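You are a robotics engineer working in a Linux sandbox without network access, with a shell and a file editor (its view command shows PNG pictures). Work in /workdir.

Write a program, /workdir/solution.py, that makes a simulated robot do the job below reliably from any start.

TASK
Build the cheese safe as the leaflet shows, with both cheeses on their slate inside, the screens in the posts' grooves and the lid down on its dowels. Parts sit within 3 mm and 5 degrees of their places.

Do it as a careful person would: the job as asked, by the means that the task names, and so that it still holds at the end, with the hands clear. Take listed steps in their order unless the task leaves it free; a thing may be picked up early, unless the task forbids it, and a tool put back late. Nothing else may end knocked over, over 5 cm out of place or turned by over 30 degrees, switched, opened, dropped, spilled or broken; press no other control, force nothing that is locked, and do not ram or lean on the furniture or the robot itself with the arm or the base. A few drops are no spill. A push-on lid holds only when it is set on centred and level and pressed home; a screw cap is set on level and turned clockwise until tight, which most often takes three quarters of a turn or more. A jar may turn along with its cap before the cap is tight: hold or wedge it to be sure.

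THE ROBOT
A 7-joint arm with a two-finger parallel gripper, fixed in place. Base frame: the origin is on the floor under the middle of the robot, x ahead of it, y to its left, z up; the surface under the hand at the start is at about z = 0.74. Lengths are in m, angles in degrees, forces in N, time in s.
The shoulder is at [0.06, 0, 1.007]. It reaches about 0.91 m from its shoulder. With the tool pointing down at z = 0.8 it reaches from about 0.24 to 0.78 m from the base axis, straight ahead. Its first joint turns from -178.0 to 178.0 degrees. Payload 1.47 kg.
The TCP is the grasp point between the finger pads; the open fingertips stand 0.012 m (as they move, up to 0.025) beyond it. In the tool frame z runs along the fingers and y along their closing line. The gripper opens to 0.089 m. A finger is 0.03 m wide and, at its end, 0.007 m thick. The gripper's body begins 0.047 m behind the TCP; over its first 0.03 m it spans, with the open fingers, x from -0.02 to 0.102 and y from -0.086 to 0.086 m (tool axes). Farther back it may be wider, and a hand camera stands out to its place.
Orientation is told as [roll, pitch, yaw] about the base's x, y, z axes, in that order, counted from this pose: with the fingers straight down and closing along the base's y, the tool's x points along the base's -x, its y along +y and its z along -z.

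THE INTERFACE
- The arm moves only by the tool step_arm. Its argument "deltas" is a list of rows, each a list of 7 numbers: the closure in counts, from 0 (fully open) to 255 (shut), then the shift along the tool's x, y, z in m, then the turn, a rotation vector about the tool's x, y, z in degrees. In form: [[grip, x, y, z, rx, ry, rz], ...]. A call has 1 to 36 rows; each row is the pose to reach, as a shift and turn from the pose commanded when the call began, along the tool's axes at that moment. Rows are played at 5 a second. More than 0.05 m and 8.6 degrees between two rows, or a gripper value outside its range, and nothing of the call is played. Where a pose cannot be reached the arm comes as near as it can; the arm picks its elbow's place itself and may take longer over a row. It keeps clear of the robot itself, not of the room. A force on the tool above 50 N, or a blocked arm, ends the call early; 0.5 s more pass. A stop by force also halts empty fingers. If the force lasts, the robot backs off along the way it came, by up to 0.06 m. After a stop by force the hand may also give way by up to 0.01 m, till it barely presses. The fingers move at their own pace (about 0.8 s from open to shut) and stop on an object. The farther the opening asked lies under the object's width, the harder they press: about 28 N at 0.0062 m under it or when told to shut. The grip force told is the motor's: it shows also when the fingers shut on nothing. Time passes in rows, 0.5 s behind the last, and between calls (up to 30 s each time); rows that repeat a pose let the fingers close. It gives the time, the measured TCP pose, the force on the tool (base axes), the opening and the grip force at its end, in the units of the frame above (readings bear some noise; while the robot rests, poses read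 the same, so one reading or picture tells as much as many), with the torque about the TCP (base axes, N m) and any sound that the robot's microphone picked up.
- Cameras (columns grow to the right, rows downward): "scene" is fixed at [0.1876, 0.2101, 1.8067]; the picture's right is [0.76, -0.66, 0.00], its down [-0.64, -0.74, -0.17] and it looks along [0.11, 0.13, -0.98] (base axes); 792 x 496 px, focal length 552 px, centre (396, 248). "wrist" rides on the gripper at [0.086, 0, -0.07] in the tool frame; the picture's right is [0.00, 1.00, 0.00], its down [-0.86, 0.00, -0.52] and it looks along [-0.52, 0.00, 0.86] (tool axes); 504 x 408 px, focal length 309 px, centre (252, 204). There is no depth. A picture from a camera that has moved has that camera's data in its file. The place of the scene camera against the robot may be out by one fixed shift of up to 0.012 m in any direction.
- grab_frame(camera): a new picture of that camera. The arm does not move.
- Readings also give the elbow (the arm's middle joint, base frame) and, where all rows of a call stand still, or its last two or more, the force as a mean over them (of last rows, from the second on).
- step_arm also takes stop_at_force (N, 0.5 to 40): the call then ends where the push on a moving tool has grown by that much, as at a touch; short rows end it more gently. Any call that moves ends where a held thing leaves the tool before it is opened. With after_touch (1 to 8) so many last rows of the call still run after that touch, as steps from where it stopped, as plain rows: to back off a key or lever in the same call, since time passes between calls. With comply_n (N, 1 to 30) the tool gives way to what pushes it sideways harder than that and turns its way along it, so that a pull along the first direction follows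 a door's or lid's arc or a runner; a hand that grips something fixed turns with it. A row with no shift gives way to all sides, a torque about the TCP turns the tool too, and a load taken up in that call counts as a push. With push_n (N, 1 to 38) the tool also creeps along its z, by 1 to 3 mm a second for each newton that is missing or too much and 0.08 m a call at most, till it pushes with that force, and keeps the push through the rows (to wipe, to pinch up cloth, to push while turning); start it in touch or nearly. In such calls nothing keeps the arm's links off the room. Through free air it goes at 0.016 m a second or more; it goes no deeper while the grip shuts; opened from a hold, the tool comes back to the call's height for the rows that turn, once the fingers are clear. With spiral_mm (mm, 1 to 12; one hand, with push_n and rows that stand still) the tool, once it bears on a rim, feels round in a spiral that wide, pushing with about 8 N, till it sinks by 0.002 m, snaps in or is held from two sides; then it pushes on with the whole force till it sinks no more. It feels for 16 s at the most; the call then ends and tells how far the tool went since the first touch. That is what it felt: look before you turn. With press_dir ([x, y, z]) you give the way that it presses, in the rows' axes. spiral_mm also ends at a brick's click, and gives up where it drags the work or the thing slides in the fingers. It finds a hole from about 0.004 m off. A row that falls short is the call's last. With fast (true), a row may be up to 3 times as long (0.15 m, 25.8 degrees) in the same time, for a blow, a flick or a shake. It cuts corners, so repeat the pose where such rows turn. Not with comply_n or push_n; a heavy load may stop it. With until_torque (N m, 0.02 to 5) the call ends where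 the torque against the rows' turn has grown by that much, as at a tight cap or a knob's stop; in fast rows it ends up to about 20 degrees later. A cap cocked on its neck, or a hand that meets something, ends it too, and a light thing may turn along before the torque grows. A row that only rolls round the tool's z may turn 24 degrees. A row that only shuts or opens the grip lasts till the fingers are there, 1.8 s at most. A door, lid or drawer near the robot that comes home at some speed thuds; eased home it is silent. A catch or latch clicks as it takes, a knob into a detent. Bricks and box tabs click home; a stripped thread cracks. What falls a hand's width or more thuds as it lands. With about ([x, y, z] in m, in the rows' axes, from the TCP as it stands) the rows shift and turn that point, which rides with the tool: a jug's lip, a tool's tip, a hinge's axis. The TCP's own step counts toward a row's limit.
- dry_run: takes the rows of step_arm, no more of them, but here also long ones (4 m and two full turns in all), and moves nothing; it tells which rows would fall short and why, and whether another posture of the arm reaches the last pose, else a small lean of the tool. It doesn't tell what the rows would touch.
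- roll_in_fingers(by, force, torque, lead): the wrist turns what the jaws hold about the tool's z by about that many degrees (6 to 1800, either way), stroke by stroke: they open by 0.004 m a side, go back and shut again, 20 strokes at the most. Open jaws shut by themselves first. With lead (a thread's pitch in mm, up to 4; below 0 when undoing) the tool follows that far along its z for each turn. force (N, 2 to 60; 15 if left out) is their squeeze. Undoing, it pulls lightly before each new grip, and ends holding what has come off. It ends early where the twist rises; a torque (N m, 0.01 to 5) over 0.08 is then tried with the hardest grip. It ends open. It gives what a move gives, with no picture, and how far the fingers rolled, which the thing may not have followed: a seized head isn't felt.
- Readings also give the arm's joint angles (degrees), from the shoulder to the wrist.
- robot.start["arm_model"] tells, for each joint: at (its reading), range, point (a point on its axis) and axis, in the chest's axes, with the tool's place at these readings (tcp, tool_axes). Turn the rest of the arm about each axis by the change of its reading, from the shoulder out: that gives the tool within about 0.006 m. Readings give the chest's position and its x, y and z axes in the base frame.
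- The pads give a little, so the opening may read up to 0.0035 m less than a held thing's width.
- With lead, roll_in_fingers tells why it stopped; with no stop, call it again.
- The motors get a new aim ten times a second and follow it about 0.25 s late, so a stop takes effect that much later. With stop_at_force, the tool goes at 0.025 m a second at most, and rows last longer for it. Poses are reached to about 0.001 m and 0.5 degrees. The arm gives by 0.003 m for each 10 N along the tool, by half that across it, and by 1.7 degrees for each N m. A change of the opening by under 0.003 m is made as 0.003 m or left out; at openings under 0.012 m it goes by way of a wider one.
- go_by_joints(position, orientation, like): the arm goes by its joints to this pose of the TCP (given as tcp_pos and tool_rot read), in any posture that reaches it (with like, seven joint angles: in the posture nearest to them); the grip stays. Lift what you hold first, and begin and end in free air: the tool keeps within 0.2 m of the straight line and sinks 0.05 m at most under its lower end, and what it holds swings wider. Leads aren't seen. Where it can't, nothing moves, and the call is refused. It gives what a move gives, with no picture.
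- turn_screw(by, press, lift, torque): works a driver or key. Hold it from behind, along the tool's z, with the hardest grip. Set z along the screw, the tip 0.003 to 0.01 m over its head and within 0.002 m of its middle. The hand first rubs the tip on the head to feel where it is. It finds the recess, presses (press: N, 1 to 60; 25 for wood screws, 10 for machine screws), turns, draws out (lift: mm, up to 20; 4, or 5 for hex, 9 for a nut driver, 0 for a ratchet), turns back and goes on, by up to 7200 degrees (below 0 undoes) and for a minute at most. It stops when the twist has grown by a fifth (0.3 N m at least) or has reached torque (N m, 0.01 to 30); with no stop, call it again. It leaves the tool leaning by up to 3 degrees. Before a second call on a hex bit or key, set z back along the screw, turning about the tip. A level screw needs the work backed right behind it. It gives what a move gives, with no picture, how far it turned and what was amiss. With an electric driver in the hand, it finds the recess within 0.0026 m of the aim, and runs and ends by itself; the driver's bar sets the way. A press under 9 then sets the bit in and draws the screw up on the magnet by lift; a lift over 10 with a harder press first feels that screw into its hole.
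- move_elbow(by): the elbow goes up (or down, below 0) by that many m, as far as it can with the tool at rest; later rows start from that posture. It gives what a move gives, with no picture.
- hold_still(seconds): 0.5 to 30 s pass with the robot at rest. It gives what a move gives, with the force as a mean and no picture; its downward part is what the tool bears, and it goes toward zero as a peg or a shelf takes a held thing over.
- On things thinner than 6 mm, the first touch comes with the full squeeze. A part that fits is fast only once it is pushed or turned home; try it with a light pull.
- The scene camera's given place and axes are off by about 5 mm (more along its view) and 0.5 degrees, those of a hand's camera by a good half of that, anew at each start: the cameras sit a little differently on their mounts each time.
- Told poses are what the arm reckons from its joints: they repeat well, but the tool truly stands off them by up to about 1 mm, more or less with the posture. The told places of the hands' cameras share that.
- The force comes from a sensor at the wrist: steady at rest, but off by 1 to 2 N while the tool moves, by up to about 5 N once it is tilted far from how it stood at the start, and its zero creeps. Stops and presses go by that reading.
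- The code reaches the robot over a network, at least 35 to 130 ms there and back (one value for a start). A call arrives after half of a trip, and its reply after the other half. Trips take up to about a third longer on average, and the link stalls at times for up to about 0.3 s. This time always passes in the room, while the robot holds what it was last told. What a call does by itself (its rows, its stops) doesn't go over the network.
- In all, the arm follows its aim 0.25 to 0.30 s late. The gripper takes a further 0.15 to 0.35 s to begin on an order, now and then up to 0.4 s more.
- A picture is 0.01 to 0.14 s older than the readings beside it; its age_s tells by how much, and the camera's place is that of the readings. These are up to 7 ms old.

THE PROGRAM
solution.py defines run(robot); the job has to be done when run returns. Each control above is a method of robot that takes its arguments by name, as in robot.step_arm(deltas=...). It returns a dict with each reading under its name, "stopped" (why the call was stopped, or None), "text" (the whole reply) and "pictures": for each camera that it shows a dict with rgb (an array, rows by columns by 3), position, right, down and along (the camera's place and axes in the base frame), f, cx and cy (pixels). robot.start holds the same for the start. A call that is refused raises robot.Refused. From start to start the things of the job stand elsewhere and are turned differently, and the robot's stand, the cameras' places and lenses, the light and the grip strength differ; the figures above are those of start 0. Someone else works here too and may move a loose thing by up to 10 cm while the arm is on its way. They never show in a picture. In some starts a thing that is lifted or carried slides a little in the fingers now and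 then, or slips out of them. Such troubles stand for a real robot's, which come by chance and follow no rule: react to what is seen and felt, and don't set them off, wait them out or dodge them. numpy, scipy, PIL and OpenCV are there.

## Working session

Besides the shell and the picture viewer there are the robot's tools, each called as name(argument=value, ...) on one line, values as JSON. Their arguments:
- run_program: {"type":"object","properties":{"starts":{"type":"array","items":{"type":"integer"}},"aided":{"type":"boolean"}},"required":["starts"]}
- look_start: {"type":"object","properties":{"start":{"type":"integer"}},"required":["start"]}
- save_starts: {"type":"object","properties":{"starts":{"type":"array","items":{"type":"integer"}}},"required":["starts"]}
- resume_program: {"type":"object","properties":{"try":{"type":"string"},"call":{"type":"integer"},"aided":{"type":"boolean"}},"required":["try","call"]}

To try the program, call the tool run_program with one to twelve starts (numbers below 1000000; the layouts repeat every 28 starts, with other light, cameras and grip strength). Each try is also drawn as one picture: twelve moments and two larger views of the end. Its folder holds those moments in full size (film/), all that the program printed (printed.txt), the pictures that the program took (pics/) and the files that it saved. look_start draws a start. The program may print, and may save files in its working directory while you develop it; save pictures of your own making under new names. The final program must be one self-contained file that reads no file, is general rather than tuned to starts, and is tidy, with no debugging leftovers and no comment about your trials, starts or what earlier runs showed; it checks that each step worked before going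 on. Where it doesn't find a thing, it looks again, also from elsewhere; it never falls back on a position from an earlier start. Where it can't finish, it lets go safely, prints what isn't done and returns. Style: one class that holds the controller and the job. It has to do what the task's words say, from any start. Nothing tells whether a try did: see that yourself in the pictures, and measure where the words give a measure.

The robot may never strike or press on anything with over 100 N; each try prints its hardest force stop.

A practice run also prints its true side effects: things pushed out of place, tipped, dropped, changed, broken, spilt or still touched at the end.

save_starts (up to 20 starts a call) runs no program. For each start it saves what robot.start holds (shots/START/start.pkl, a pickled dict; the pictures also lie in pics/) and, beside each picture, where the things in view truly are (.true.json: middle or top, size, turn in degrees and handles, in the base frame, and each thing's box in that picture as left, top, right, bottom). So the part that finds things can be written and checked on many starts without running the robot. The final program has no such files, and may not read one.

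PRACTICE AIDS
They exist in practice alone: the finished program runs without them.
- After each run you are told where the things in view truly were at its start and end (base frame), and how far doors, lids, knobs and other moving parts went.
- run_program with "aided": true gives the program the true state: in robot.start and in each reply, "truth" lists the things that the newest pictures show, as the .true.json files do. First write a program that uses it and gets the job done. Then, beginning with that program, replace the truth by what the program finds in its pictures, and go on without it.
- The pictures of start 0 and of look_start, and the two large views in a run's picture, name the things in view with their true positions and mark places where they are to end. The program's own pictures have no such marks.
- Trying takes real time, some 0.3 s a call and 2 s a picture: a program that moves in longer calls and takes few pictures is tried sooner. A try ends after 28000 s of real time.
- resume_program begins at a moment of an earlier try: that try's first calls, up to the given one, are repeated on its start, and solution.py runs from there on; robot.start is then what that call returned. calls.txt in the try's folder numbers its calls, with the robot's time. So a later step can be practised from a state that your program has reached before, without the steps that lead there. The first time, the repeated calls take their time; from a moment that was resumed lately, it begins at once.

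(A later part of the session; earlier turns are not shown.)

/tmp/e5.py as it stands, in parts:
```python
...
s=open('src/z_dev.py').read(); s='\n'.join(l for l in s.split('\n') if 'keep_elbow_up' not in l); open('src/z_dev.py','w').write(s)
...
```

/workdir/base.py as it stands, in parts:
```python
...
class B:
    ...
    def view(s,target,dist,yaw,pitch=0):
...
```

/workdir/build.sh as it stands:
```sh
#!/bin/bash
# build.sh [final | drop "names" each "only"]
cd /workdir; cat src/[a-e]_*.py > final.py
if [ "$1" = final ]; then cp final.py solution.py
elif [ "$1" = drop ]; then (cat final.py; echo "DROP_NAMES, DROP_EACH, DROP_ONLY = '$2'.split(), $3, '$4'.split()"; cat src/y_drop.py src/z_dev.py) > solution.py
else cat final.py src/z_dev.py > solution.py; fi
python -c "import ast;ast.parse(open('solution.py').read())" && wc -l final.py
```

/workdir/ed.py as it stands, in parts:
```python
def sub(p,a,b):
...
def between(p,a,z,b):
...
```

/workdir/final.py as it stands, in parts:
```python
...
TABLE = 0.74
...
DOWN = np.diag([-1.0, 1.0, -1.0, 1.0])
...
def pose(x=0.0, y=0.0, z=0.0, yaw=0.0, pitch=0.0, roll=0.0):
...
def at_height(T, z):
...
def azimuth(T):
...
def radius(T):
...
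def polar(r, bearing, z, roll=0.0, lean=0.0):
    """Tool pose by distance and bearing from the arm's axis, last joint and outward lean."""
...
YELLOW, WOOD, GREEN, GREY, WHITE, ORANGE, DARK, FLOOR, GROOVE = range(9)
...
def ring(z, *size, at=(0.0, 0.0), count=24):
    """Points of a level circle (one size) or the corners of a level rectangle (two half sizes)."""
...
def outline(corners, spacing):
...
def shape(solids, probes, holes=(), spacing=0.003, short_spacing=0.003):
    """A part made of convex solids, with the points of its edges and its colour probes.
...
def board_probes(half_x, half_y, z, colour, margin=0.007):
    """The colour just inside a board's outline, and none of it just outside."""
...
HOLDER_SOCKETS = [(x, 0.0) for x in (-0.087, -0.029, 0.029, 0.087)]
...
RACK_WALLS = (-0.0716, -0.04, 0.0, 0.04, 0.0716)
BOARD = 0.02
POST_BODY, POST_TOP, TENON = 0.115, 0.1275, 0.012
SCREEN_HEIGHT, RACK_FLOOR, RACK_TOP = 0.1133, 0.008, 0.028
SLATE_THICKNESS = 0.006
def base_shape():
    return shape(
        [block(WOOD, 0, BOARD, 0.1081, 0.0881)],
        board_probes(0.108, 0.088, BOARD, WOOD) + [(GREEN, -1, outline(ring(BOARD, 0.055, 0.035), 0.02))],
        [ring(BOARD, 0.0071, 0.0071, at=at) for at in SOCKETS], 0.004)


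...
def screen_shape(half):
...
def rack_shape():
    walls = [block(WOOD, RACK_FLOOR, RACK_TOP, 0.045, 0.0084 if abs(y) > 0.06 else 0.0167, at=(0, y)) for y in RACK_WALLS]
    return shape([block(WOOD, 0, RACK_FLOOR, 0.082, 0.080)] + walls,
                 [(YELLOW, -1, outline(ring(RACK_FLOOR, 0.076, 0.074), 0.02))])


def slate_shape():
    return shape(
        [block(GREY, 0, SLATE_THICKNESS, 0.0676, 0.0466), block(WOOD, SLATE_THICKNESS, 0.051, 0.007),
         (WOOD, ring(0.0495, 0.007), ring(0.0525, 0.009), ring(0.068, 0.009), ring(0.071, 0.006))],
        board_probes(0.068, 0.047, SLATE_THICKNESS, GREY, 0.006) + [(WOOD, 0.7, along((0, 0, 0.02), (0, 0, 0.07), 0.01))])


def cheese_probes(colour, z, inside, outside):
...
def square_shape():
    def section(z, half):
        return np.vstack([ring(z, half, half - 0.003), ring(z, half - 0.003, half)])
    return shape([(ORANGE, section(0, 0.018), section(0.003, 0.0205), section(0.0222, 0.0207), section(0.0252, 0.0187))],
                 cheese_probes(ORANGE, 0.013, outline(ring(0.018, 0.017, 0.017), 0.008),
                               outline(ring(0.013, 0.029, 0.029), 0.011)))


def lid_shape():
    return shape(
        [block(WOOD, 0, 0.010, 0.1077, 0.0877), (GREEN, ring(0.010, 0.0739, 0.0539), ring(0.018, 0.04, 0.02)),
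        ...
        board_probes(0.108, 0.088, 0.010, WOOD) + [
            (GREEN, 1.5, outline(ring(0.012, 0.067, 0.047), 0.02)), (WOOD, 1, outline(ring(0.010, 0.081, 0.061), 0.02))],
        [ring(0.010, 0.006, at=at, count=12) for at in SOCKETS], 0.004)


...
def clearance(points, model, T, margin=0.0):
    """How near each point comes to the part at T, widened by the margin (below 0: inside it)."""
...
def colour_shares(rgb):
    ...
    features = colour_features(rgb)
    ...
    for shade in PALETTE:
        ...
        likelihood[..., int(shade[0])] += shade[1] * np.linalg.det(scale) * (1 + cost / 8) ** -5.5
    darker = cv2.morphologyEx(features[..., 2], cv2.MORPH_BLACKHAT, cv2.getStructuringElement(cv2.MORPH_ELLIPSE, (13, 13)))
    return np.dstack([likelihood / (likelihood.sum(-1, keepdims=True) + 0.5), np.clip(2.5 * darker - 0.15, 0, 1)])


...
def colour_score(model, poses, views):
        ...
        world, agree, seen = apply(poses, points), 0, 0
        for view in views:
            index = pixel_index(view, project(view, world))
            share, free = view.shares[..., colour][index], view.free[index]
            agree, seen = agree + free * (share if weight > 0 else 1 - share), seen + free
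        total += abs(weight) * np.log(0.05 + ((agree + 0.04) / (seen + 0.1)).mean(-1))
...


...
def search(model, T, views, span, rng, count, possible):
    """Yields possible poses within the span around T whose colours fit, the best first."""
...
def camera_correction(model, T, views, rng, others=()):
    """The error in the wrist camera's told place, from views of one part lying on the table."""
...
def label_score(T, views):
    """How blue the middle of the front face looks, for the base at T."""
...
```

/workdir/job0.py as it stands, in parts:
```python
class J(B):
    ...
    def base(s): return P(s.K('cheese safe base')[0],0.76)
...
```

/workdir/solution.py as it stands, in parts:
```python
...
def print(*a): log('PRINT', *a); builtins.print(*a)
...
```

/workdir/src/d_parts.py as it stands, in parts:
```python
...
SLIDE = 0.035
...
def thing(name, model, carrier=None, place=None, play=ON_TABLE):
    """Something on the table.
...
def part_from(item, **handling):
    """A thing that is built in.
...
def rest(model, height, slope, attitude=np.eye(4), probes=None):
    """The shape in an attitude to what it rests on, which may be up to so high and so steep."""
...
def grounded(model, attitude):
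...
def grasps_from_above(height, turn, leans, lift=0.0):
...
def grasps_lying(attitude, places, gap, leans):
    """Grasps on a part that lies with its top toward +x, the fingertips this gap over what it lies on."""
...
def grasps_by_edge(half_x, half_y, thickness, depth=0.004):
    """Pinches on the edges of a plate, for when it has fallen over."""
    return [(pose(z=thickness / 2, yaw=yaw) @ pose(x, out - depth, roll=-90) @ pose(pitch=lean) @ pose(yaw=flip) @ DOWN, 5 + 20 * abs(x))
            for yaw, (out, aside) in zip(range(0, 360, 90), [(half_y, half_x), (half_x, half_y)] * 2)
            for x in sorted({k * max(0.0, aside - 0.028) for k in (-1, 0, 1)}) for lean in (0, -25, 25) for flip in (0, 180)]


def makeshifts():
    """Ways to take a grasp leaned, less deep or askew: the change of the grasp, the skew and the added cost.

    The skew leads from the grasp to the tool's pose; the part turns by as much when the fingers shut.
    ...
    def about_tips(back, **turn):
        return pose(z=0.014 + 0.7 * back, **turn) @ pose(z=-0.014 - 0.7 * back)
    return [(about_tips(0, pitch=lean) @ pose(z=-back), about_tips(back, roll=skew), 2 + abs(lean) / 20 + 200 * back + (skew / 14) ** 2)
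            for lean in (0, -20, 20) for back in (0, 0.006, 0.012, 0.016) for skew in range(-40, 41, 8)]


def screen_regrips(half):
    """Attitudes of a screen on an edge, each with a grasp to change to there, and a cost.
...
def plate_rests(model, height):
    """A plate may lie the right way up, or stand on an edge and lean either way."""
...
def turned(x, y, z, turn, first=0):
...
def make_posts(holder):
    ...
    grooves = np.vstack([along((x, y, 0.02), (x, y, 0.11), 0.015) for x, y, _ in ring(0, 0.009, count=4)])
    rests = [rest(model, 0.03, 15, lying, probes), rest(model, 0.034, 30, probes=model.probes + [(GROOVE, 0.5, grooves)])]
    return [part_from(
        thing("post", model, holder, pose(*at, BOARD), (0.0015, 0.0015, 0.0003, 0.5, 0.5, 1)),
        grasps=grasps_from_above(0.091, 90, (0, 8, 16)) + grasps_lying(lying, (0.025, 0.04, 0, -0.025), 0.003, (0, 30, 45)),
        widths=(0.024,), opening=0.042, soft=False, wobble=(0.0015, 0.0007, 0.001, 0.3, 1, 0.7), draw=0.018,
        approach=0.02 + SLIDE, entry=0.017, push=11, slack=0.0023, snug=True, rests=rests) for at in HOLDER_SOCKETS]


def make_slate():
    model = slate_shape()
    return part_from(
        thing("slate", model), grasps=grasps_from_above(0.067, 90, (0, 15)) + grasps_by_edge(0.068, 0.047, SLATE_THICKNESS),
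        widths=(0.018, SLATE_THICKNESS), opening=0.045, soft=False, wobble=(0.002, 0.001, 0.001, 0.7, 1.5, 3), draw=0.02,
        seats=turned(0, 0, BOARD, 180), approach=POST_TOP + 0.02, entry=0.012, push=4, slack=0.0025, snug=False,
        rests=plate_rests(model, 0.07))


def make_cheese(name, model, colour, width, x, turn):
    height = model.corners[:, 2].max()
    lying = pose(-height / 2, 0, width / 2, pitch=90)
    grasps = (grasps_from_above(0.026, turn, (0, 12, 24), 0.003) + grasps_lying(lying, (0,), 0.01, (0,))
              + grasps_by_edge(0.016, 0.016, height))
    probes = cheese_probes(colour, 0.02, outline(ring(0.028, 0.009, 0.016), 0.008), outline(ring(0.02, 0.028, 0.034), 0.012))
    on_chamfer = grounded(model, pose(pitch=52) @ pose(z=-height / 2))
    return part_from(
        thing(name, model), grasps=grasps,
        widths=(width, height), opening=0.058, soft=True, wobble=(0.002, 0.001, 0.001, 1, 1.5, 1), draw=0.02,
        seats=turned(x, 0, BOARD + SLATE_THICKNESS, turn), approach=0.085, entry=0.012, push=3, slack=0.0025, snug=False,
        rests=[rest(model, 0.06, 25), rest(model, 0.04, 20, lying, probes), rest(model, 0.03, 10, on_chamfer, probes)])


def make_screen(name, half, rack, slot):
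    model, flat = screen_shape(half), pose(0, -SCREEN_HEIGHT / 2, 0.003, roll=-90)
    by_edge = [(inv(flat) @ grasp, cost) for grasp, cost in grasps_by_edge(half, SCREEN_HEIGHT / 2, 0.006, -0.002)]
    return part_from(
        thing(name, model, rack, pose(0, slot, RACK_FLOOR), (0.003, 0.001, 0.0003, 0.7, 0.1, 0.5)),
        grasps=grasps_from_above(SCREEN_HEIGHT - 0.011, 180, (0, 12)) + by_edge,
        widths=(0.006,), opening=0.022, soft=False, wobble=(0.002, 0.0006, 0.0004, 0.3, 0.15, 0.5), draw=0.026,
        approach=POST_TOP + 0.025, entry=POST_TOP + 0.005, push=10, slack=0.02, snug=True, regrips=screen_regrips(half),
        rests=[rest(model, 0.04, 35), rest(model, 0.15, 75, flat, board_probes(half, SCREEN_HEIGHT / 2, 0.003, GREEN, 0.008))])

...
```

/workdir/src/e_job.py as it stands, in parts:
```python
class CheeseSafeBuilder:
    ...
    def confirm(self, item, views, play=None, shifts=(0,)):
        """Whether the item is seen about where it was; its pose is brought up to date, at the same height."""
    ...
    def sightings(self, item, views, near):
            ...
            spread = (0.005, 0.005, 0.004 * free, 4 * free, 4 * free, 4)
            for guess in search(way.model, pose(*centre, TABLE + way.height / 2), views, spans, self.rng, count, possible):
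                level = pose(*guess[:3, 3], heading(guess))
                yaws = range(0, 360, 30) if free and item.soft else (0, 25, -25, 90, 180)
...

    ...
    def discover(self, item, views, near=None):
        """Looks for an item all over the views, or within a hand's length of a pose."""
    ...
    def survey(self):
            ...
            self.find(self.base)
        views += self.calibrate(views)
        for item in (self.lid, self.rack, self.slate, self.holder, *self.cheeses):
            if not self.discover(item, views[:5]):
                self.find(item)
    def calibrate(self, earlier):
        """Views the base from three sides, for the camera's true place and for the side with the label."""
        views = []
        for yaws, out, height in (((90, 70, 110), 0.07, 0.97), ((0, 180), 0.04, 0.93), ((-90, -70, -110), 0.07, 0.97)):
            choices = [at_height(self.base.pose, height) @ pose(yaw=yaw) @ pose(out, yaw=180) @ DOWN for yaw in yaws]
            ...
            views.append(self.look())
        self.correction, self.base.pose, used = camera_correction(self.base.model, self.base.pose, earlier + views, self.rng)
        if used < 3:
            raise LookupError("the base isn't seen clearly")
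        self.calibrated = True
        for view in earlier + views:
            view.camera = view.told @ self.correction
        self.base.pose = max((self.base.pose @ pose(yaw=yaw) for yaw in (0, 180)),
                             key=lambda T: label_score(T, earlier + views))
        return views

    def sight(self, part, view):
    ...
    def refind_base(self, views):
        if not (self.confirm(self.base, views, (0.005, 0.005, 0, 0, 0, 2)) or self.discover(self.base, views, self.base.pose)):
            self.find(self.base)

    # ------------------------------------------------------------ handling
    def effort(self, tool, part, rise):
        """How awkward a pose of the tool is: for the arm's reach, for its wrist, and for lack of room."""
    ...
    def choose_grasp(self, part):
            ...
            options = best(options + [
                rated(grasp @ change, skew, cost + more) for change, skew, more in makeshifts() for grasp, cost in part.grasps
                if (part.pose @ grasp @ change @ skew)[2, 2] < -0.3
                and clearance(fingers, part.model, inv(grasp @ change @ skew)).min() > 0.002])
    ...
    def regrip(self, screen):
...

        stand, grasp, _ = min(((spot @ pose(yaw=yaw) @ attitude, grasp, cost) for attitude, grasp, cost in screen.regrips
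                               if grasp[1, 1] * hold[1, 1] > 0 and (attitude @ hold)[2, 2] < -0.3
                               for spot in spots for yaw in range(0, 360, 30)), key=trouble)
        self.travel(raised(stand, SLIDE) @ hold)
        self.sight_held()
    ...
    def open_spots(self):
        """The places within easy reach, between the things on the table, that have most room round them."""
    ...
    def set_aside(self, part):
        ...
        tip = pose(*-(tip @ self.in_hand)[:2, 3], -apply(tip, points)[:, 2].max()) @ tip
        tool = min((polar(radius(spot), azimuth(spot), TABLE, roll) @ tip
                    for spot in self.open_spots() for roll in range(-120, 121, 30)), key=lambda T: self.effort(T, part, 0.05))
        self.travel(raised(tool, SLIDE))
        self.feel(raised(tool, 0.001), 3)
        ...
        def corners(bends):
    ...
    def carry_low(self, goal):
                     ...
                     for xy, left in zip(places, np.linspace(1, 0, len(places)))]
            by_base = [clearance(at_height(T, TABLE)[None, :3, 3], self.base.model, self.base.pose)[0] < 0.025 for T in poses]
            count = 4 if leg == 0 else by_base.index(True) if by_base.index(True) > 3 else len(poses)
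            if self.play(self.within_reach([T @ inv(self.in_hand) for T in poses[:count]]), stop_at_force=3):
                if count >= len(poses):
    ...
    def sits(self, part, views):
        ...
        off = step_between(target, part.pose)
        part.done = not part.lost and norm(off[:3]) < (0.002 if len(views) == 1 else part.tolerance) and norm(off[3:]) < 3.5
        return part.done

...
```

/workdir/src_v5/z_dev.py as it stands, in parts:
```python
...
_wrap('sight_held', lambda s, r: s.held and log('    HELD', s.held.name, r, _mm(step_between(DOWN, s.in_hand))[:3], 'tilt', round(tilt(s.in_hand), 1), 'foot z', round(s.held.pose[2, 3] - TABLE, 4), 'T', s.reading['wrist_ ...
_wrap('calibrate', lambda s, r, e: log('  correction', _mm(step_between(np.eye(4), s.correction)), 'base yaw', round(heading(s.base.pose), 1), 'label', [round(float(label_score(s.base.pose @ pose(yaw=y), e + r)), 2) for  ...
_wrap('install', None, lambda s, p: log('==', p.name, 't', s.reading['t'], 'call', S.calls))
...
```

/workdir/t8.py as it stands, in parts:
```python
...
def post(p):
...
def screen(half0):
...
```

```bash
cd /workdir && cp final.py /tmp/before.py && python - <<'E'
from ed import *
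B,C,D,J='b_shapes.py','c_vision.py','d_parts.py','e_job.py'
sub(B,'''0.0084 if abs(y) > 0.06 else 0.0167, at=(0, y)) for y in RACK_WALLS]''','''0.0084 if abs(y) > 0.06 else 0.0167, at=(0, y))
             for y in RACK_WALLS]''')
sub(B,'''GREY, 0.006) + [(WOOD, 0.7,''','''GREY, 0.006)
        + [(WOOD, 0.7,''')
sub(B,'''    return shape([(ORANGE, section(0, 0.018), section(0.003, 0.0205), section(0.0222, 0.0207), section(0.0252, 0.0187))],
                 cheese_probes(ORANGE, 0.013, outline(ring(0.018, 0.017, 0.017), 0.008),
                               outline(ring(0.013, 0.029, 0.029), 0.011)))''','''    return shape(
        [(ORANGE, section(0, 0.018), section(0.003, 0.0205), section(0.0222, 0.0207), section(0.0252, 0.0187))],
        cheese_probes(ORANGE, 0.013, outline(ring(0.018, 0.017, 0.017), 0.008),
                      outline(ring(0.013, 0.029, 0.029), 0.011)))''')
sub(B,'''0.067, 0.047), 0.02)), (WOOD, 1,''','''0.067, 0.047), 0.02)),
            (WOOD, 1,''')
sub(C,'''    darker = cv2.morphologyEx(features[..., 2], cv2.MORPH_BLACKHAT, cv2.getStructuringElement(cv2.MORPH_ELLIPSE, (13, 13)))
''','''    disc = cv2.getStructuringElement(cv2.MORPH_ELLIPSE, (13, 13))
    darker = cv2.morphologyEx(features[..., 2], cv2.MORPH_BLACKHAT, disc)
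''')
between(D,'''    return [(pose(z=thickness / 2, yaw=yaw) @ pose(x, out - depth''','''

def makeshifts''','''    return [(pose(z=thickness / 2, yaw=yaw) @ pose(x, out - depth, roll=-90) @ pose(pitch=lean) @ pose(yaw=flip) @ DOWN,
             5 + 20 * abs(x))
            for yaw, (out, aside) in zip(range(0, 360, 90), [(half_y, half_x), (half_x, half_y)] * 2)
            for x in sorted({k * max(0.0, aside - 0.028) for k in (-1, 0, 1)})
            for lean in (0, -25, 25) for flip in (0, 180)]
''')
sub(D,'''about_tips(back, roll=skew), 2 + abs''','''about_tips(back, roll=skew),
             2 + abs''')
between(D,'''    rests = [rest(model, 0.03, 15, lying, probes)''',None,'''    rests = [rest(model, 0.03, 15, lying, probes),
             rest(model, 0.034, 30, probes=model.probes + [(GROOVE, 0.5, grooves)])]
    grasps = (grasps_from_above(0.091, 90, (0, 8, 16))
              + grasps_lying(lying, (0.025, 0.04, 0, -0.025), 0.003, (0, 30, 45)))
    return [part_from(
        thing("post", model, holder, pose(*at, BOARD), (0.0015, 0.0015, 0.0003, 0.5, 0.5, 1)),
        grasps=grasps, widths=(0.024,), opening=0.042, soft=False, wobble=(0.0015, 0.0007, 0.001, 0.3, 1, 0.7),
        draw=0.018, approach=0.02 + SLIDE, entry=0.017, push=11, slack=0.0023, snug=True,
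        rests=rests) for at in HOLDER_SOCKETS]


def make_slate():
    model = slate_shape()
    return part_from(
        thing("slate", model),
        grasps=grasps_from_above(0.067, 90, (0, 15)) + grasps_by_edge(0.068, 0.047, SLATE_THICKNESS),
        widths=(0.018, SLATE_THICKNESS), opening=0.045, soft=False, wobble=(0.002, 0.001, 0.001, 0.7, 1.5, 3),
        draw=0.02, approach=POST_TOP + 0.02, entry=0.012, push=4, slack=0.0025, snug=False,
        seats=turned(0, 0, BOARD, 180), rests=plate_rests(model, 0.07))


def make_cheese(name, model, colour, width, x, turn):
    height = model.corners[:, 2].max()
    lying = pose(-height / 2, 0, width / 2, pitch=90)
    on_chamfer = grounded(model, pose(pitch=52) @ pose(z=-height / 2))
    grasps = (grasps_from_above(0.026, turn, (0, 12, 24), 0.003) + grasps_lying(lying, (0,), 0.01, (0,))
              + grasps_by_edge(0.016, 0.016, height))
    probes = cheese_probes(colour, 0.02, outline(ring(0.028, 0.009, 0.016), 0.008),
                           outline(ring(0.02, 0.028, 0.034), 0.012))
    rests = [rest(model, 0.06, 25), rest(model, 0.04, 20, lying, probes), rest(model, 0.03, 10, on_chamfer, probes)]
    return part_from(
        thing(name, model),
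        grasps=grasps, widths=(width, height), opening=0.058, soft=True, wobble=(0.002, 0.001, 0.001, 1, 1.5, 1),
        draw=0.02, approach=0.085, entry=0.012, push=3, slack=0.0025, snug=False,
        seats=turned(x, 0, BOARD + SLATE_THICKNESS, turn), rests=rests)


def make_screen(name, half, rack, slot):
    model, flat = screen_shape(half), pose(0, -SCREEN_HEIGHT / 2, 0.003, roll=-90)
    by_edge = [(inv(flat) @ grasp, cost) for grasp, cost in grasps_by_edge(half, SCREEN_HEIGHT / 2, 0.006, -0.002)]
    probes = board_probes(half, SCREEN_HEIGHT / 2, 0.003, GREEN, 0.008)
    return part_from(
        thing(name, model, rack, pose(0, slot, RACK_FLOOR), (0.003, 0.001, 0.0003, 0.7, 0.1, 0.5)),
        grasps=grasps_from_above(SCREEN_HEIGHT - 0.011, 180, (0, 12)) + by_edge,
        widths=(0.006,), opening=0.022, soft=False, wobble=(0.002, 0.0006, 0.0004, 0.3, 0.15, 0.5),
        draw=0.026, approach=POST_TOP + 0.025, entry=POST_TOP + 0.005, push=10, slack=0.02, snug=True,
        regrips=screen_regrips(half), rests=[rest(model, 0.04, 35), rest(model, 0.15, 75, flat, probes)])


def make_lid():
    model = lid_shape()
    return part_from(
        thing("lid", model),
        grasps=grasps_from_above(0.045, 30, (0, 8, 16, 24, 32), 0.003) + grasps_by_edge(0.108, 0.088, 0.01),
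        widths=(0.03, 0.01), opening=0.06, soft=False, wobble=(0.002, 0.001, 0.001, 0.7, 1.5, 2),
        draw=0.02, approach=0.02 + SLIDE, entry=0.017, push=12, slack=0.0023, snug=True,
        seats=turned(0, 0, BOARD + POST_BODY, 180), rests=plate_rests(model, 0.16))
''')
sub(J,'''            for guess in search(way.model, pose(*centre, TABLE + way.height / 2), views, spans, self.rng, count, possible):
''','''            around = pose(*centre, TABLE + way.height / 2)
            for guess in search(way.model, around, views, spans, self.rng, count, possible):
''')
sub(J,'''        self.correction, self.base.pose, used = camera_correction(self.base.model, self.base.pose, earlier + views, self.rng)
''','''        self.correction, self.base.pose, used = camera_correction(self.base.model, self.base.pose, views, self.rng)
''')
sub(J,'''        views = []
        for yaws, out''','''        views = list(earlier)
        for yaws, out''')
sub(J,'''        for view in earlier + views:
            view.camera = view.told @ self.correction
        self.base.pose = max((self.base.pose @ pose(yaw=yaw) for yaw in (0, 180)),
                             key=lambda T: label_score(T, earlier + views))
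        return views
''','''        for view in views:
            view.camera = view.told @ self.correction
        self.base.pose = max((self.base.pose @ pose(yaw=yaw) for yaw in (0, 180)), key=lambda T: label_score(T, views))
''')
sub(J,'''        views += self.calibrate(views)
''','''        self.calibrate(views)
''')
sub(J,'''self.discover(item, views[:5])''','''self.discover(item, views)''')
sub(J,'''        if not (self.confirm(self.base, views, (0.005, 0.005, 0, 0, 0, 2)) or self.discover(self.base, views, self.base.pose)):
''','''        if not (self.confirm(self.base, views, (0.005, 0.005, 0, 0, 0, 2))
                or self.discover(self.base, views, self.base.pose)):
''')
sub(J,'''cost + more) for change, skew, more in makeshifts() for grasp, cost in part.grasps''','''cost + more)
                for change, skew, more in makeshifts() for grasp, cost in part.grasps''')
sub(J,'''        stand, grasp, _ = min(((spot @ pose(yaw=yaw) @ attitude, grasp, cost) for attitude, grasp, cost in screen.regrips
                               if grasp[1, 1] * hold[1, 1] > 0 and (attitude @ hold)[2, 2] < -0.3
                               for spot in spots for yaw in range(0, 360, 30)), key=trouble)
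''','''        ways = [(spot @ pose(yaw=yaw) @ attitude, grasp, cost) for attitude, grasp, cost in screen.regrips
                if grasp[1, 1] * hold[1, 1] > 0 and (attitude @ hold)[2, 2] < -0.3
                for spot in spots for yaw in range(0, 360, 30)]
        stand, grasp, _ = min(ways, key=trouble)
''')
sub(J,'''        tool = min((polar(radius(spot), azimuth(spot), TABLE, roll) @ tip
                    for spot in self.open_spots() for roll in range(-120, 121, 30)), key=lambda T: self.effort(T, part, 0.05))
''','''        tools = [polar(radius(spot), azimuth(spot), TABLE, roll) @ tip
                 for spot in self.open_spots() for roll in range(-120, 121, 30)]
        tool = min(tools, key=lambda T: self.effort(T, part, 0.05))
''')
sub(J,'''            by_base = [clearance(at_height(T, TABLE)[None, :3, 3], self.base.model, self.base.pose)[0] < 0.025 for T in poses]
            count = 4 if leg == 0 else by_base.index(True) if by_base.index(True) > 3 else len(poses)
''','''            under = np.c_[places, np.full(len(places), TABLE)]
            to_base = np.argmax(clearance(under, self.base.model, self.base.pose) < 0.025)
            count = 4 if leg == 0 else to_base if to_base > 3 else len(poses)
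''')
sub(J,'''        part.done = not part.lost and norm(off[:3]) < (0.002 if len(views) == 1 else part.tolerance) and norm(off[3:]) < 3.5
''','''        tolerance = 0.002 if len(views) == 1 else part.tolerance
        part.done = not part.lost and norm(off[:3]) < tolerance and norm(off[3:]) < 3.5
''')
sub('z_dev.py',""", 'label', [round(float(label_score(s.base.pose @ pose(yaw=y), e + r)), 2) for y in (0, 180)]))""","))")
E
./build.sh; awk 'length>120{print FILENAME":"FNR": "$0}' src/[a-e]_*.py; python smoke.py 16 2>&1 | tail -5
```

```text
1535 final.py
post: it isn't seen in the fingers; trying again
smoke ok 17
```

run_program(starts=[63,9], aided=true)

```text
start 63: the program ran to its end; ended at 645 s after 363 calls; force stops 0; side effects: none; picture: runs/046_start63/film.png
truly, at the start (base frame, m): cheese safe base middle [0.367, 0.481, 0.75], turned 5.0 degrees; grooved post middle [-0.01, 0.614, 0.818], turned -46.0 degrees; grooved post middle [0.03, 0.572, 0.818], turned -46.0 degrees; grooved post middle [0.07, 0.53, 0.818], turned -46.0 degrees; grooved post middle [0.11, 0.488, 0.818], turned -46.0 degrees; short screen middle [0.109, 0.677, 0.805], turned -51.0 degrees; short screen middle [0.141, 0.702, 0.805], turned -51.0 degrees; long screen middle [0.172, 0.727, 0.805], turned -51.0 degrees; long screen middle [0.203, 0.752, 0.805], turned -51.0 degrees; cheese slate middle [0.427, 0.216, 0.775], turned -43.0 degrees; round cheese middle [0.408, 0.107, 0.755], turned 138.0 degrees; square cheese middle [0.504, 0.055, 0.753], turned -42.0 degrees; cheese safe lid middle [0.632, 0.267, 0.762], turned -136.0 degrees
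truly, at the end (base frame, m): cheese safe base middle [0.367, 0.481, 0.75], turned 5.0 degrees; grooved post middle [0.287, 0.41, 0.818], turned 6.0 degrees; grooved post middle [0.457, 0.424, 0.818], turned -176.0 degrees; grooved post middle [0.277, 0.539, 0.818], turned -85.0 degrees; grooved post middle [0.446, 0.553, 0.818], turned -86.0 degrees; short screen middle [0.282, 0.475, 0.817], turned -86.0 degrees; cheese safe lid middle [0.366, 0.482, 0.897], turned 5.0 degrees; cheese safe leaflet middle [0.666, 0.581, 0.873], turned -46.0 degrees
slate: the arm was stopped (stopped in row 4: the held thing left the tool; the commanded pose is now the measured one); trying again
The cheese safe is built.

start 9: the program ran to its end; ended at 641 s after 357 calls; force stops 0; side effects: none; picture: runs/046_start9/film.png
truly, at the start (base frame, m): cheese safe base middle [0.345, 0.394, 0.75], turned -60.0 degrees; grooved post middle [0.025, 0.624, 0.818], turned -42.0 degrees; grooved post middle [0.068, 0.585, 0.818], turned -42.0 degrees; grooved post middle [0.111, 0.546, 0.818], turned -42.0 degrees; grooved post middle [0.154, 0.507, 0.818], turned -42.0 degrees; short screen middle [0.216, 0.627, 0.805], turned -43.0 degrees; short screen middle [0.243, 0.657, 0.805], turned -43.0 degrees; long screen middle [0.27, 0.686, 0.805], turned -43.0 degrees; long screen middle [0.297, 0.715, 0.805], turned -43.0 degrees; cheese slate middle [0.421, 0.141, 0.775], turned 98.0 degrees; round cheese middle [0.451, -0.014, 0.755], turned -127.0 degrees; square cheese middle [0.534, 0.011, 0.753], turned -65.0 degrees; cheese safe lid middle [0.585, 0.224, 0.762], turned -54.0 degrees
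truly, at the end (base frame, m): cheese safe base middle [0.345, 0.394, 0.75], turned -60.0 degrees; grooved post middle [0.332, 0.287, 0.818], turned -60.0 degrees; grooved post middle [0.246, 0.434, 0.818], turned -150.0 degrees; grooved post middle [0.444, 0.354, 0.818], turned -150.0 degrees; grooved post middle [0.358, 0.5, 0.818], turned -149.0 degrees; cheese safe lid middle [0.344, 0.394, 0.897], turned -60.0 degrees; cheese safe leaflet middle [0.683, 0.497, 0.873], turned -64.0 degrees
lid: it has moved; trying again
The cheese safe is built.
```

```bash
cd /workdir; python digest.py $(ls -dv runs/046_*) | grep -v "SOUND\|confirmed base\|is built" | cut -c1-200; grep -c work_in runs/046_*/log.txt; grep -h "let go; in base" runs/046_*/log.txt; cat acc.py; python acc.py runs/046_*
```

```text
runs/046_start9 102 looks
  [long screen L77] >> bring_nearer long screen
  [lid L88] NOT confirmed lid [0.34]
  [lid L88] PRINT lid: it has moved; trying again
  [lid L89] >> find lid
runs/046_start63 99 looks
  [slate L42] stop stopped in row 4: the held thing left the tool{} short [-224.9 -152.9  -80.1    0.1   -0.3  -47.9] F [0.7, 0.0, -0.4] open 0.0 t 264.2 call 137
  [slate L42] PRINT slate: the arm was stopped (stopped in row 4: the held thing left the tool); trying again
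  [slate L43] >> find slate
  [long screen L82] >> bring_nearer long screen
runs/046_start63/log.txt:0
runs/046_start9/log.txt:0
  let go; in base [85.8 66.4 20.4]
  let go; in base [-85.2  66.   20.6]
  let go; in base [ 86.6 -65.3  20.5]
  let go; in base [-85.  -64.4  20.7]
  let go; in base [  37.8 -270.   106.6]
  let go; in base [ 0.1  0.4 20.6]
  let go; in base [-38.4  -0.1  25.4]
  let go; in base [38.1  0.1 26.7]
  let go; in base [85.8  1.4 21.6]
  let go; in base [-84.5   0.   20.9]
  let go; in base [ 0.5 65.4 23.3]
  let go; in base [  0.3 -64.4  20. ]
  let go; in base [  0.4   0.8 134.7]
  let go; in base [-84.9  66.6  19.6]
  let go; in base [84.9 66.4 19.5]
  let go; in base [-85.2 -63.   19.9]
  let go; in base [ 85.2 -63.6  19.6]
  let go; in base [ 0.4  0.6 19.5]
  let go; in base [-37.9  -0.3  24.9]
  let go; in base [37.4  0.  25.7]
  let go; in base [-85.9   0.2  20.5]
  let go; in base [85.1  1.  24.6]
  let go; in base [ 0.9 65.1 24.1]
  let go; in base [  0.4 -64.4  19.8]
  let go; in base [267.5 122.    0. ]
  let go; in base [ -0.3   0.4 134. ]
import sys,glob,pickle,re,numpy as np
np.set_printoptions(precision=1,suppress=True,linewidth=200,formatter={'float':lambda x:f'{x:4.1f}'})
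A=[]
for d in sys.argv[1:]:
    last={}
    for f in sorted(glob.glob(d+'/L*.pkl')):
        tr=pickle.load(open(f,'rb'))['truth']
        for n in {t['name'] for t in tr}:
            c=[t for t in tr if t['name']==n]
            if n!='grooved post' or len(c)==4: last[n]=c
    if 'cheese safe base' not in last: continue
    b=last['cheese safe base'][0]; P=np.array([t['centre'] for t in last['grooved post']]+[b['centre']]*2)[:,:2].mean(0)
    a=np.radians(b['yaw']); R=np.array([[np.cos(a),np.sin(a)],[-np.sin(a),np.cos(a)]])
    o=[]
    for n,x in (('cheese slate',0),('round cheese',-38),('square cheese',38),('cheese safe lid',0)):
        o.append(R@(np.array(last[n][0]['centre'][:2])-P)*1000-(x,0))
    if np.abs(o[:3]).max()>10: continue
    L=open(d+'/log.txt').read()
    m=[[np.hypot(*map(float,x.split()[:2])) for x in re.findall(r'CHECK \d %s \w+ \[([^\]]*)\]'%n,L)] for n in ('round cheese','square cheese')]
    print(d[5:].ljust(12),*o[:3],'|',np.linalg.norm(o,axis=1).clip(0,9.9),'| seen',np.array(m[0][-3:]),np.array(m[1][-3:])); A.append(np.ravel(o[:3]))
print(np.mean(A,0),np.std(A,0))
046_start63  [-0.8  0.7] [ 0.1  1.0] [-0.7  0.4] | [ 1.1  1.0  0.8  1.1] | seen [ 0.3  0.2  0.1] [ 0.8  0.9  0.9]
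046_start9   [-1.0  0.6] [-0.7 -0.7] [-0.1  0.0] | [ 1.2  1.0  0.1  1.0] | seen [ 0.2  0.7  0.6] [ 0.6  0.2  0.4]
[-0.9  0.7 -0.3  0.1 -0.4  0.2] [ 0.1  0.1  0.4  0.9  0.3  0.2]
```

View /workdir/runs/046_start63/film.png

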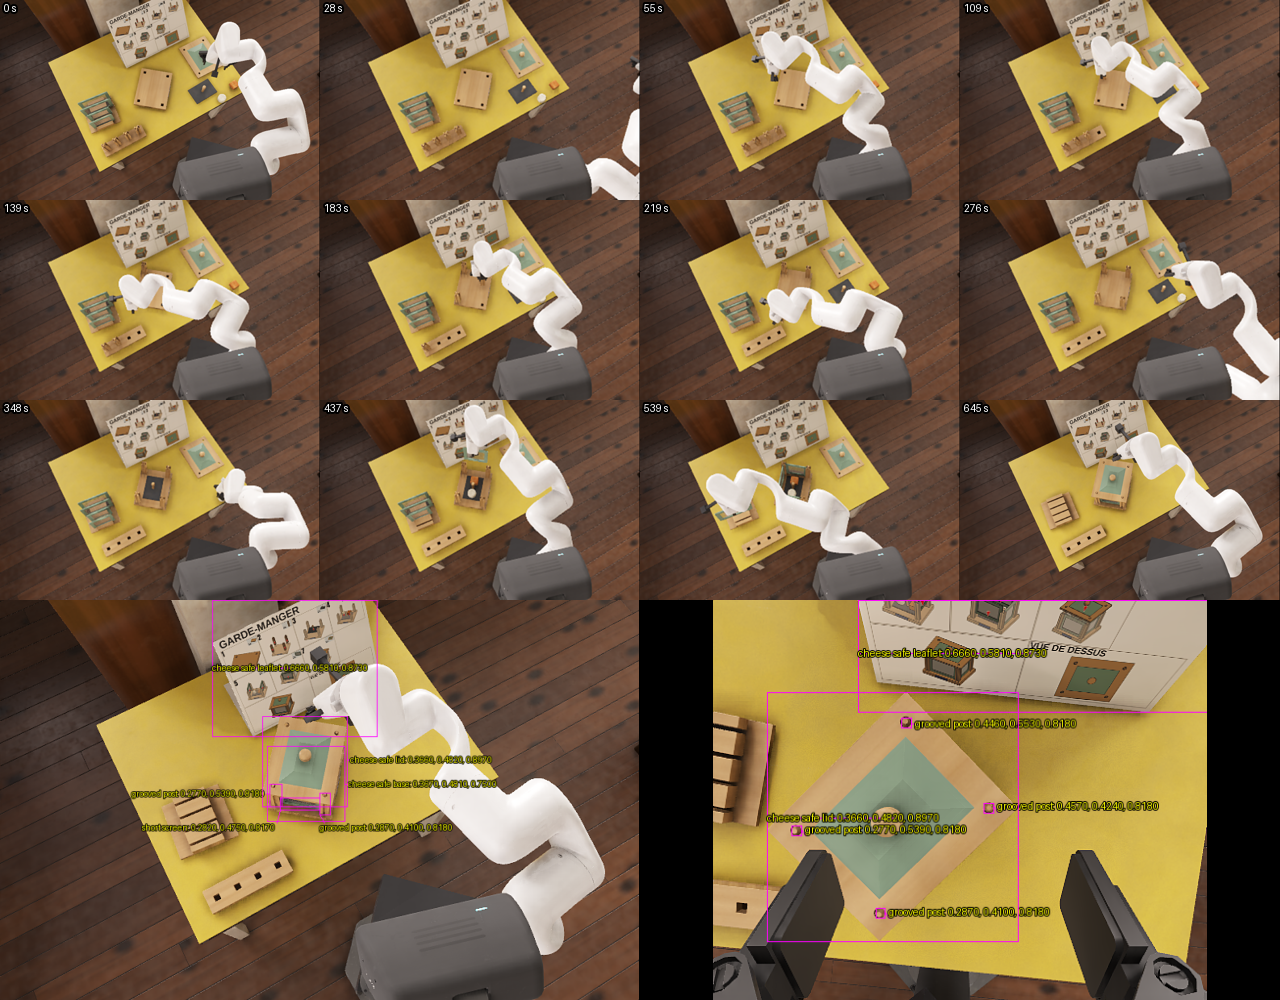

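```bash
cd /workdir && for r in 045_start9 046_start9 045_start63 046_start63; do echo $r; grep -B1 "let go; in base" runs/$r/log.txt | grep -v "^--" | head -8 | sed 's/stopped in row.*got//' | cut -c1-170; done; awk '/^== post/{n++} n==2' runs/046_start9/log.txt | grep -v "q=0.[4-7]" | cut -c1-170 | tail -22
```

```text
045_start9
  stop  {'stop_at_force': 8} short [-0.4  1.1 13.6  0.2 -0.4 -0.6] F [-0.4, -0.4, 0.7] open 0.0241 t 122.0 call 43
  let go; in base [-85.8  66.   18.6]
  stop  {'stop_at_force': 8} short [-0.7  0.4 14.9 -0.  -0.3 -0.1] F [1.1, 0.6, 0.1] open 0.0241 t 161.9 call 64
  let go; in base [84.6 66.2 19.9]
  stop  {'stop_at_force': 8} short [-0.3  0.2 14.8  0.2 -0.2 -0.1] F [0.1, -0.1, 0.5] open 0.0241 t 195.2 call 84
  let go; in base [-84.8 -64.4  19.8]
  stop  {'stop_at_force': 8} short [-0.2 -0.5 14.7  0.3 -0.1  0. ] F [0.0, 0.3, 0.5] open 0.0241 t 238.3 call 109
  let go; in base [ 85.9 -64.7  19.7]
046_start9
  stop  {'stop_at_force': 11} short [-1.2 -0.1 19.1 -0.  -0.2 -0.2] F [1.6, 0.8, -0.3] open 0.0241 t 105.5 call 40
  let go; in base [-84.9  66.6  19.6]
  stop  {'stop_at_force': 11} short [-0.8  0.2 19.   0.  -0.3 -0.2] F [0.8, 0.3, 0.2] open 0.0241 t 146.4 call 63
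  let go; in base [84.9 66.4 19.5]
  stop  {'stop_at_force': 11} short [-1.4  0.1 19.4 -0.  -0.5  0.1] F [0.6, 0.3, 0.2] open 0.0241 t 179.3 call 83
  let go; in base [-85.2 -63.   19.9]
  stop  {'stop_at_force': 11} short [-0.8 -0.  19.1  0.1 -0.4 -0.3] F [1.1, 0.8, -0.3] open 0.0241 t 223.3 call 108
  let go; in base [ 85.2 -63.6  19.6]
045_start63
  stop  {'stop_at_force': 8} short [-3.3 -0.5 15.4  0.2 -0.  -0. ] F [0.0, 0.6, 0.1] open 0.0241 t 139.9 call 61
  let go; in base [85.9 65.5 20.8]
  stop  {'stop_at_force': 8} short [-0.  -0.3 15.5 -0.  -0.1  0.3] F [0.0, 0.1, 0.0] open 0.0241 t 190.0 call 90
  let go; in base [-84.9  65.2  20.5]
  stop  {'stop_at_force': 8} short [-0.6  0.1 16.  -0.2  0.1 -0.1] F [0.4, -0.3, 0.2] open 0.0241 t 230.2 call 111
  let go; in base [ 85.3 -64.5  21. ]
  stop  {'stop_at_force': 8} short [-1.  -0.5 15.9  0.  -0.3  0.3] F [-0.2, 1.1, -0.3] open 0.0241 t 269.2 call 133
  let go; in base [-84.5 -63.6  21. ]
046_start63
  stop  {'stop_at_force': 11} short [-0.9 -0.7 19.9 -0.  -0.4  0. ] F [0.2, 1.2, -0.1] open 0.0241 t 115.0 call 45
  let go; in base [85.8 66.4 20.4]
  stop  {'stop_at_force': 11} short [-0.9  0.1 20.  -0.2 -0.1 -0.1] F [0.2, 1.2, -0.1] open 0.0241 t 149.4 call 69
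  let go; in base [-85.2  66.   20.6]
  stop  {'stop_at_force': 11} short [-0.1 -0.3 20.  -0.  -0.6 -0.1] F [1.4, 0.1, -0.2] open 0.0241 t 191.4 call 92
  let go; in base [ 86.6 -65.3  20.5]
  stop  {'stop_at_force': 11} short [-0.3  0.2 20.1  0.2 -0.3  0.1] F [0.1, 0.4, 0.5] open 0.0241 t 232.5 call 117
  let go; in base [-85.  -64.4  20.7]
  look 17 call 53 t=123.9 z=0.869 r=0.534 tw=-49 tilt=0 J3=18 open=0.0241 gf=28.1
    match post q=0.87 moved [-0.   0.2  0.1  0.1  0.2  0.1] | vs truth [-1.2 -0.8 -0. ] yaw -0.2 tilt 0
    match base q=0.80 moved [ 0.5  0.3  0.   0.   0.  -0. ] | vs truth [-0.  -0.2  0. ] yaw 0.6 tilt 0
    HELD post True [  0.1   0.6 -91.2] tilt 0.6 foot z 0.0382 T [0.01, -0.04, 0.0]
  look 18 call 55 t=128.8 z=0.869 r=0.509 tw=-34 tilt=1 J3=13 open=0.0241 gf=27.7
    match post q=0.88 moved [-0.3 -0.1  0.3 -0.1 -0.1 -0.1] | vs truth [-1.1 -0.7  0.6] yaw 0.4 tilt 0
    match post q=0.88 moved [-0.3 -0.1  4.3 -0.1 -0.  -0.1] | vs truth [-1.1 -0.8  0.6] yaw 0.4 tilt 0
    match base q=0.90 moved [-0.4 -0.3  0.   0.   0.  -0.1] | vs truth [-0.5 -0.   0. ] yaw 0.5 tilt 0
    HELD post True [ -0.1   0.5 -90.9] tilt 0.5 foot z 0.0378 T [0.01, -0.02, 0.0]
  look 19 call 59 t=141.7 z=0.867 r=0.523 tw=12 tilt=1 J3=-8 open=0.0241 gf=28.0
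    match post q=0.82 moved [ 0.2 -0.5 -0.4 -0.1  0.1 -0.1] | vs truth [-2.   0.3 -0.4] yaw -0.1 tilt 0
    match base q=0.91 moved [-0.7 -0.8  0.   0.   0.   0.1] | vs truth [-1.5  0.1  0. ] yaw 0.6 tilt 0
    HELD post True [  0.1   0.  -91.2] tilt 0.4 foot z 0.0359 T [0.0, -0.04, 0.0]
  look 20 call 61 t=143.1 z=0.868 r=0.522 tw=12 tilt=1 J3=-8 open=0.0241 gf=28.0
    match base q=0.93 moved [ 0.   0.2  0.   0.   0.  -0.1] | vs truth [-1.4  0.2  0. ] yaw 0.5 tilt 0
    HELD post True [ -0.4   0.2 -91.4] tilt 0.6 foot z 0.0368 T [-0.01, 0.01, 0.0]
  stop stopped in row 4: the force on the tool changed by as much as was asked; the commanded pose now lies on the row's line, as far along as the tool got {'stop_at_forc
  let go; in base [84.9 66.4 19.5]
  grip 0.0420 -> 0.0419 0.0 F [-0.2, -0.1, 0.1]
  look 21 call 66 t=149.4 z=0.921 r=0.521 tw=12 tilt=1 J3=-7 open=0.0419 gf=0.1
    match base q=0.96 moved [-0.1 -0.4  0.   0.   0.   0.1] | vs truth [-1.8  0.   0. ] yaw 0.6 tilt 0
  CHECK 1 post True [ 0.6 -0.1 -1.8 -0.   0.3  0.2]
```

```bash
cd /workdir && grep -H "^post" runs/04[0-6]_*/printed.txt | cut -c1-200; grep -n '"""\|#' final.py | grep -i "start\|trial\|run\|debug\|earlier" | cut -c1-160
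```

```text
runs/045_start55/printed.txt:post: it slipped out; trying again
runs/045_start63/printed.txt:post: it doesn't go home; trying again
61:    """The tool drawn back as nearly upward as the gap between its fingers runs."""
794:    """Drives the arm and does the job. A step that goes wrong raises RuntimeError and is tried again."""
966:        """The best edge fit of the item from any of the starting poses, and the share of edges found."""
1394:        """Starts a screen between its posts, gently: one that is askew would lever them over."""
```

```bash
cd /workdir && grep -n -B22 -A25 "PRINT post: it slipped" runs/045_start55/log.txt | grep -v "match" | cut -c1-220; ls src_v1 src_v2; grep -c carry_low src_v*/e_job.py; for n in 025 027 028 029 030 031 032 033 034 035 036 037 038 039 040 041 042 043 044 045 046; do echo $n $(ls -d runs/${n}_* | wc -l) post-slips $(cat runs/${n}_*/printed.txt | grep -c "^post.*\(slipped\|left the tool\)") other $(cat runs/${n}_*/printed.txt | grep -v "^post" | grep -c "slipped\|left the tool"); done
```

```text
122-    HELD post True [  1.    0.  -93.4] tilt 0.7 foot z 0.0388 T [-0.04, 0.03, 0.0]
123-  look 26 call 87 t=173.2 z=0.871 r=0.389 tw=-10 tilt=1 J3=26 open=0.024 gf=25.5
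127-    HELD post True [  1.   -0.2 -93.3] tilt 0.6 foot z 0.0373 T [-0.02, 0.06, 0.0]
128-  stop stopped in row 4: the force on the tool changed by as much as was asked; the commanded pose now lies on the row's line, as far along as the tool got {'stop_at_force': 8} short [-0.  -0.1 12.4  0.2  0.3 -0.2] F
129-  let go; in base [-85.5 -65.4  17.4]
130-  grip 0.0420 -> 0.0419 0.0 F [0.5, 0.1, -0.2]
131-  look 27 call 92 t=179.5 z=0.921 r=0.388 tw=-10 tilt=0 J3=24 open=0.0419 gf=0.0
134-  CHECK 1 post True [ 0.4 -0.3  0.2 -0.   0.1 -0.2]
135-== post t 179.5 call 92
136-  grasp at [ 0.  0. 91.] tilt 0 skew 0 lean 0 effort 0.08 seat 0.00 stretch 0.444
137-  look 28 call 96 t=185.8 z=0.921 r=0.510 tw=51 tilt=0 J3=51 open=0.0419 gf=0.1
140-  grip 0.0000 -> 0.024 25.7 F [0.4, 0.0, 0.1]
141:PRINT post: it slipped out; trying again
142-  STATE 100
143-  let go; in base [-101.7  361.    37.9]
144-  grip 0.0420 -> 0.0419 0.0 F [0.3, -0.1, -0.1]
145-  unwind [ 31.  14.  53. 111. -13.] -> [ 21. -32.  11. 132.   9.]
146-  look 29 call 106 t=201.5 z=1.111 r=0.429 tw=0 tilt=28 J3=11 open=0.0419 gf=0.0
148-  >> find post
149-  look 30 call 108 t=205.3 z=1.110 r=0.471 tw=0 tilt=28 J3=29 open=0.0888 gf=0.0
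150-  look 31 call 111 t=210.3 z=0.981 r=0.504 tw=-92 tilt=0 J3=20 open=0.0888 gf=0.1
151-  look 32 call 114 t=217.4 z=0.980 r=0.504 tw=92 tilt=0 J3=8 open=0.0888 gf=0.0
153-    discover post True ([0.153, 0.503, 0.76], -61, 0, '| vs truth [-0.2  0.5 -0.3] yaw -0.1 tilt 0')
154-  grasp at [ 0.  0. 91.] tilt 0 skew 0 lean 0 effort 0.08 seat 0.00 stretch 0.444
155-  look 33 call 117 t=222.3 z=0.920 r=0.510 tw=51 tilt=0 J3=8 open=0.0419 gf=0.1
157-  grip 0.0000 -> 0.024 26.4 F [0.4, 0.5, -0.3]
158-  look 34 call 122 t=229.5 z=0.869 r=0.511 tw=51 tilt=0 J3=8 open=0.024 gf=25.9
162-    NOT confirmed base [0.45]
163-    HELD post True [ -1.1  -0.1 -91. ] tilt 0.3 foot z 0.0383 T [-0.05, 0.08, -0.01]
164-  look 35 call 124 t=231.9 z=0.869 r=0.489 tw=48 tilt=0 J3=8 open=0.024 gf=25.8
src_v1:
a_head.py
b_shapes.py
c_vision.py
d_parts.py
e_job.py
z_dev.py

src_v2:
a_head.py
b_shapes.py
c_vision.py
d_parts.py
e_job.py
y_drop.py
z_dev.py
src_v1/e_job.py:2
src_v2/e_job.py:2
src_v3/e_job.py:2
src_v4/e_job.py:2
src_v5/e_job.py:2
025 7 post-slips 0 other 2
027 12 post-slips 0 other 1
028 5 post-slips 2 other 0
029 2 post-slips 0 other 2
030 1 post-slips 0 other 0
031 1 post-slips 0 other 0
032 1 post-slips 0 other 1
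033 1 post-slips 0 other 0
034 1 post-slips 0 other 0
035 4 post-slips 0 other 1
036 2 post-slips 0 other 0
037 1 post-slips 0 other 0
038 12 post-slips 0 other 4
039 1 post-slips 0 other 0
040 1 post-slips 0 other 0
041 4 post-slips 0 other 0
042 4 post-slips 0 other 0
043 2 post-slips 0 other 0
044 2 post-slips 0 other 1
045 12 post-slips 1 other 3
046 2 post-slips 0 other 1
```

```bash
cd /workdir && ./build.sh final && cmp final.py solution.py && grep -n "open(\|pickle\|truth\|import " solution.py; python - <<'E'
import ast,re
s=open('/workdir/solution.py').read();t=ast.parse(s)
names=[n.name for n in ast.walk(t) if isinstance(n,ast.FunctionDef)]+[x.id for n in t.body if isinstance(n,ast.Assign) for x in ast.walk(n.targets[0]) if isinstance(x,ast.Name)]+[a.asname or a.name for n in t.body if isinstance(n,(ast.Import,ast.ImportFrom)) for a in n.names]
print('unused:',[n for n in names if len(re.findall(r'\b'+n+r'\b',s))<2], 'classes',[n.name for n in ast.walk(t) if isinstance(n,ast.ClassDef)])
E
md5sum solution.py; cp -r src src_v6
```

```text
1535 final.py
6:from functools import cache
7:from itertools import islice
8:from types import SimpleNamespace
10:import cv2
11:import numpy as np
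12:from numpy.linalg import inv, norm
13:from scipy.ndimage import gaussian_filter1d, maximum_filter1d
14:from scipy.spatial import ConvexHull, KDTree
15:from scipy.spatial.transform import Rotation
unused: ['__init__'] classes ['CheeseSafeBuilder']
c0da373ab054cf0f92e1858681288bb2  solution.py
```

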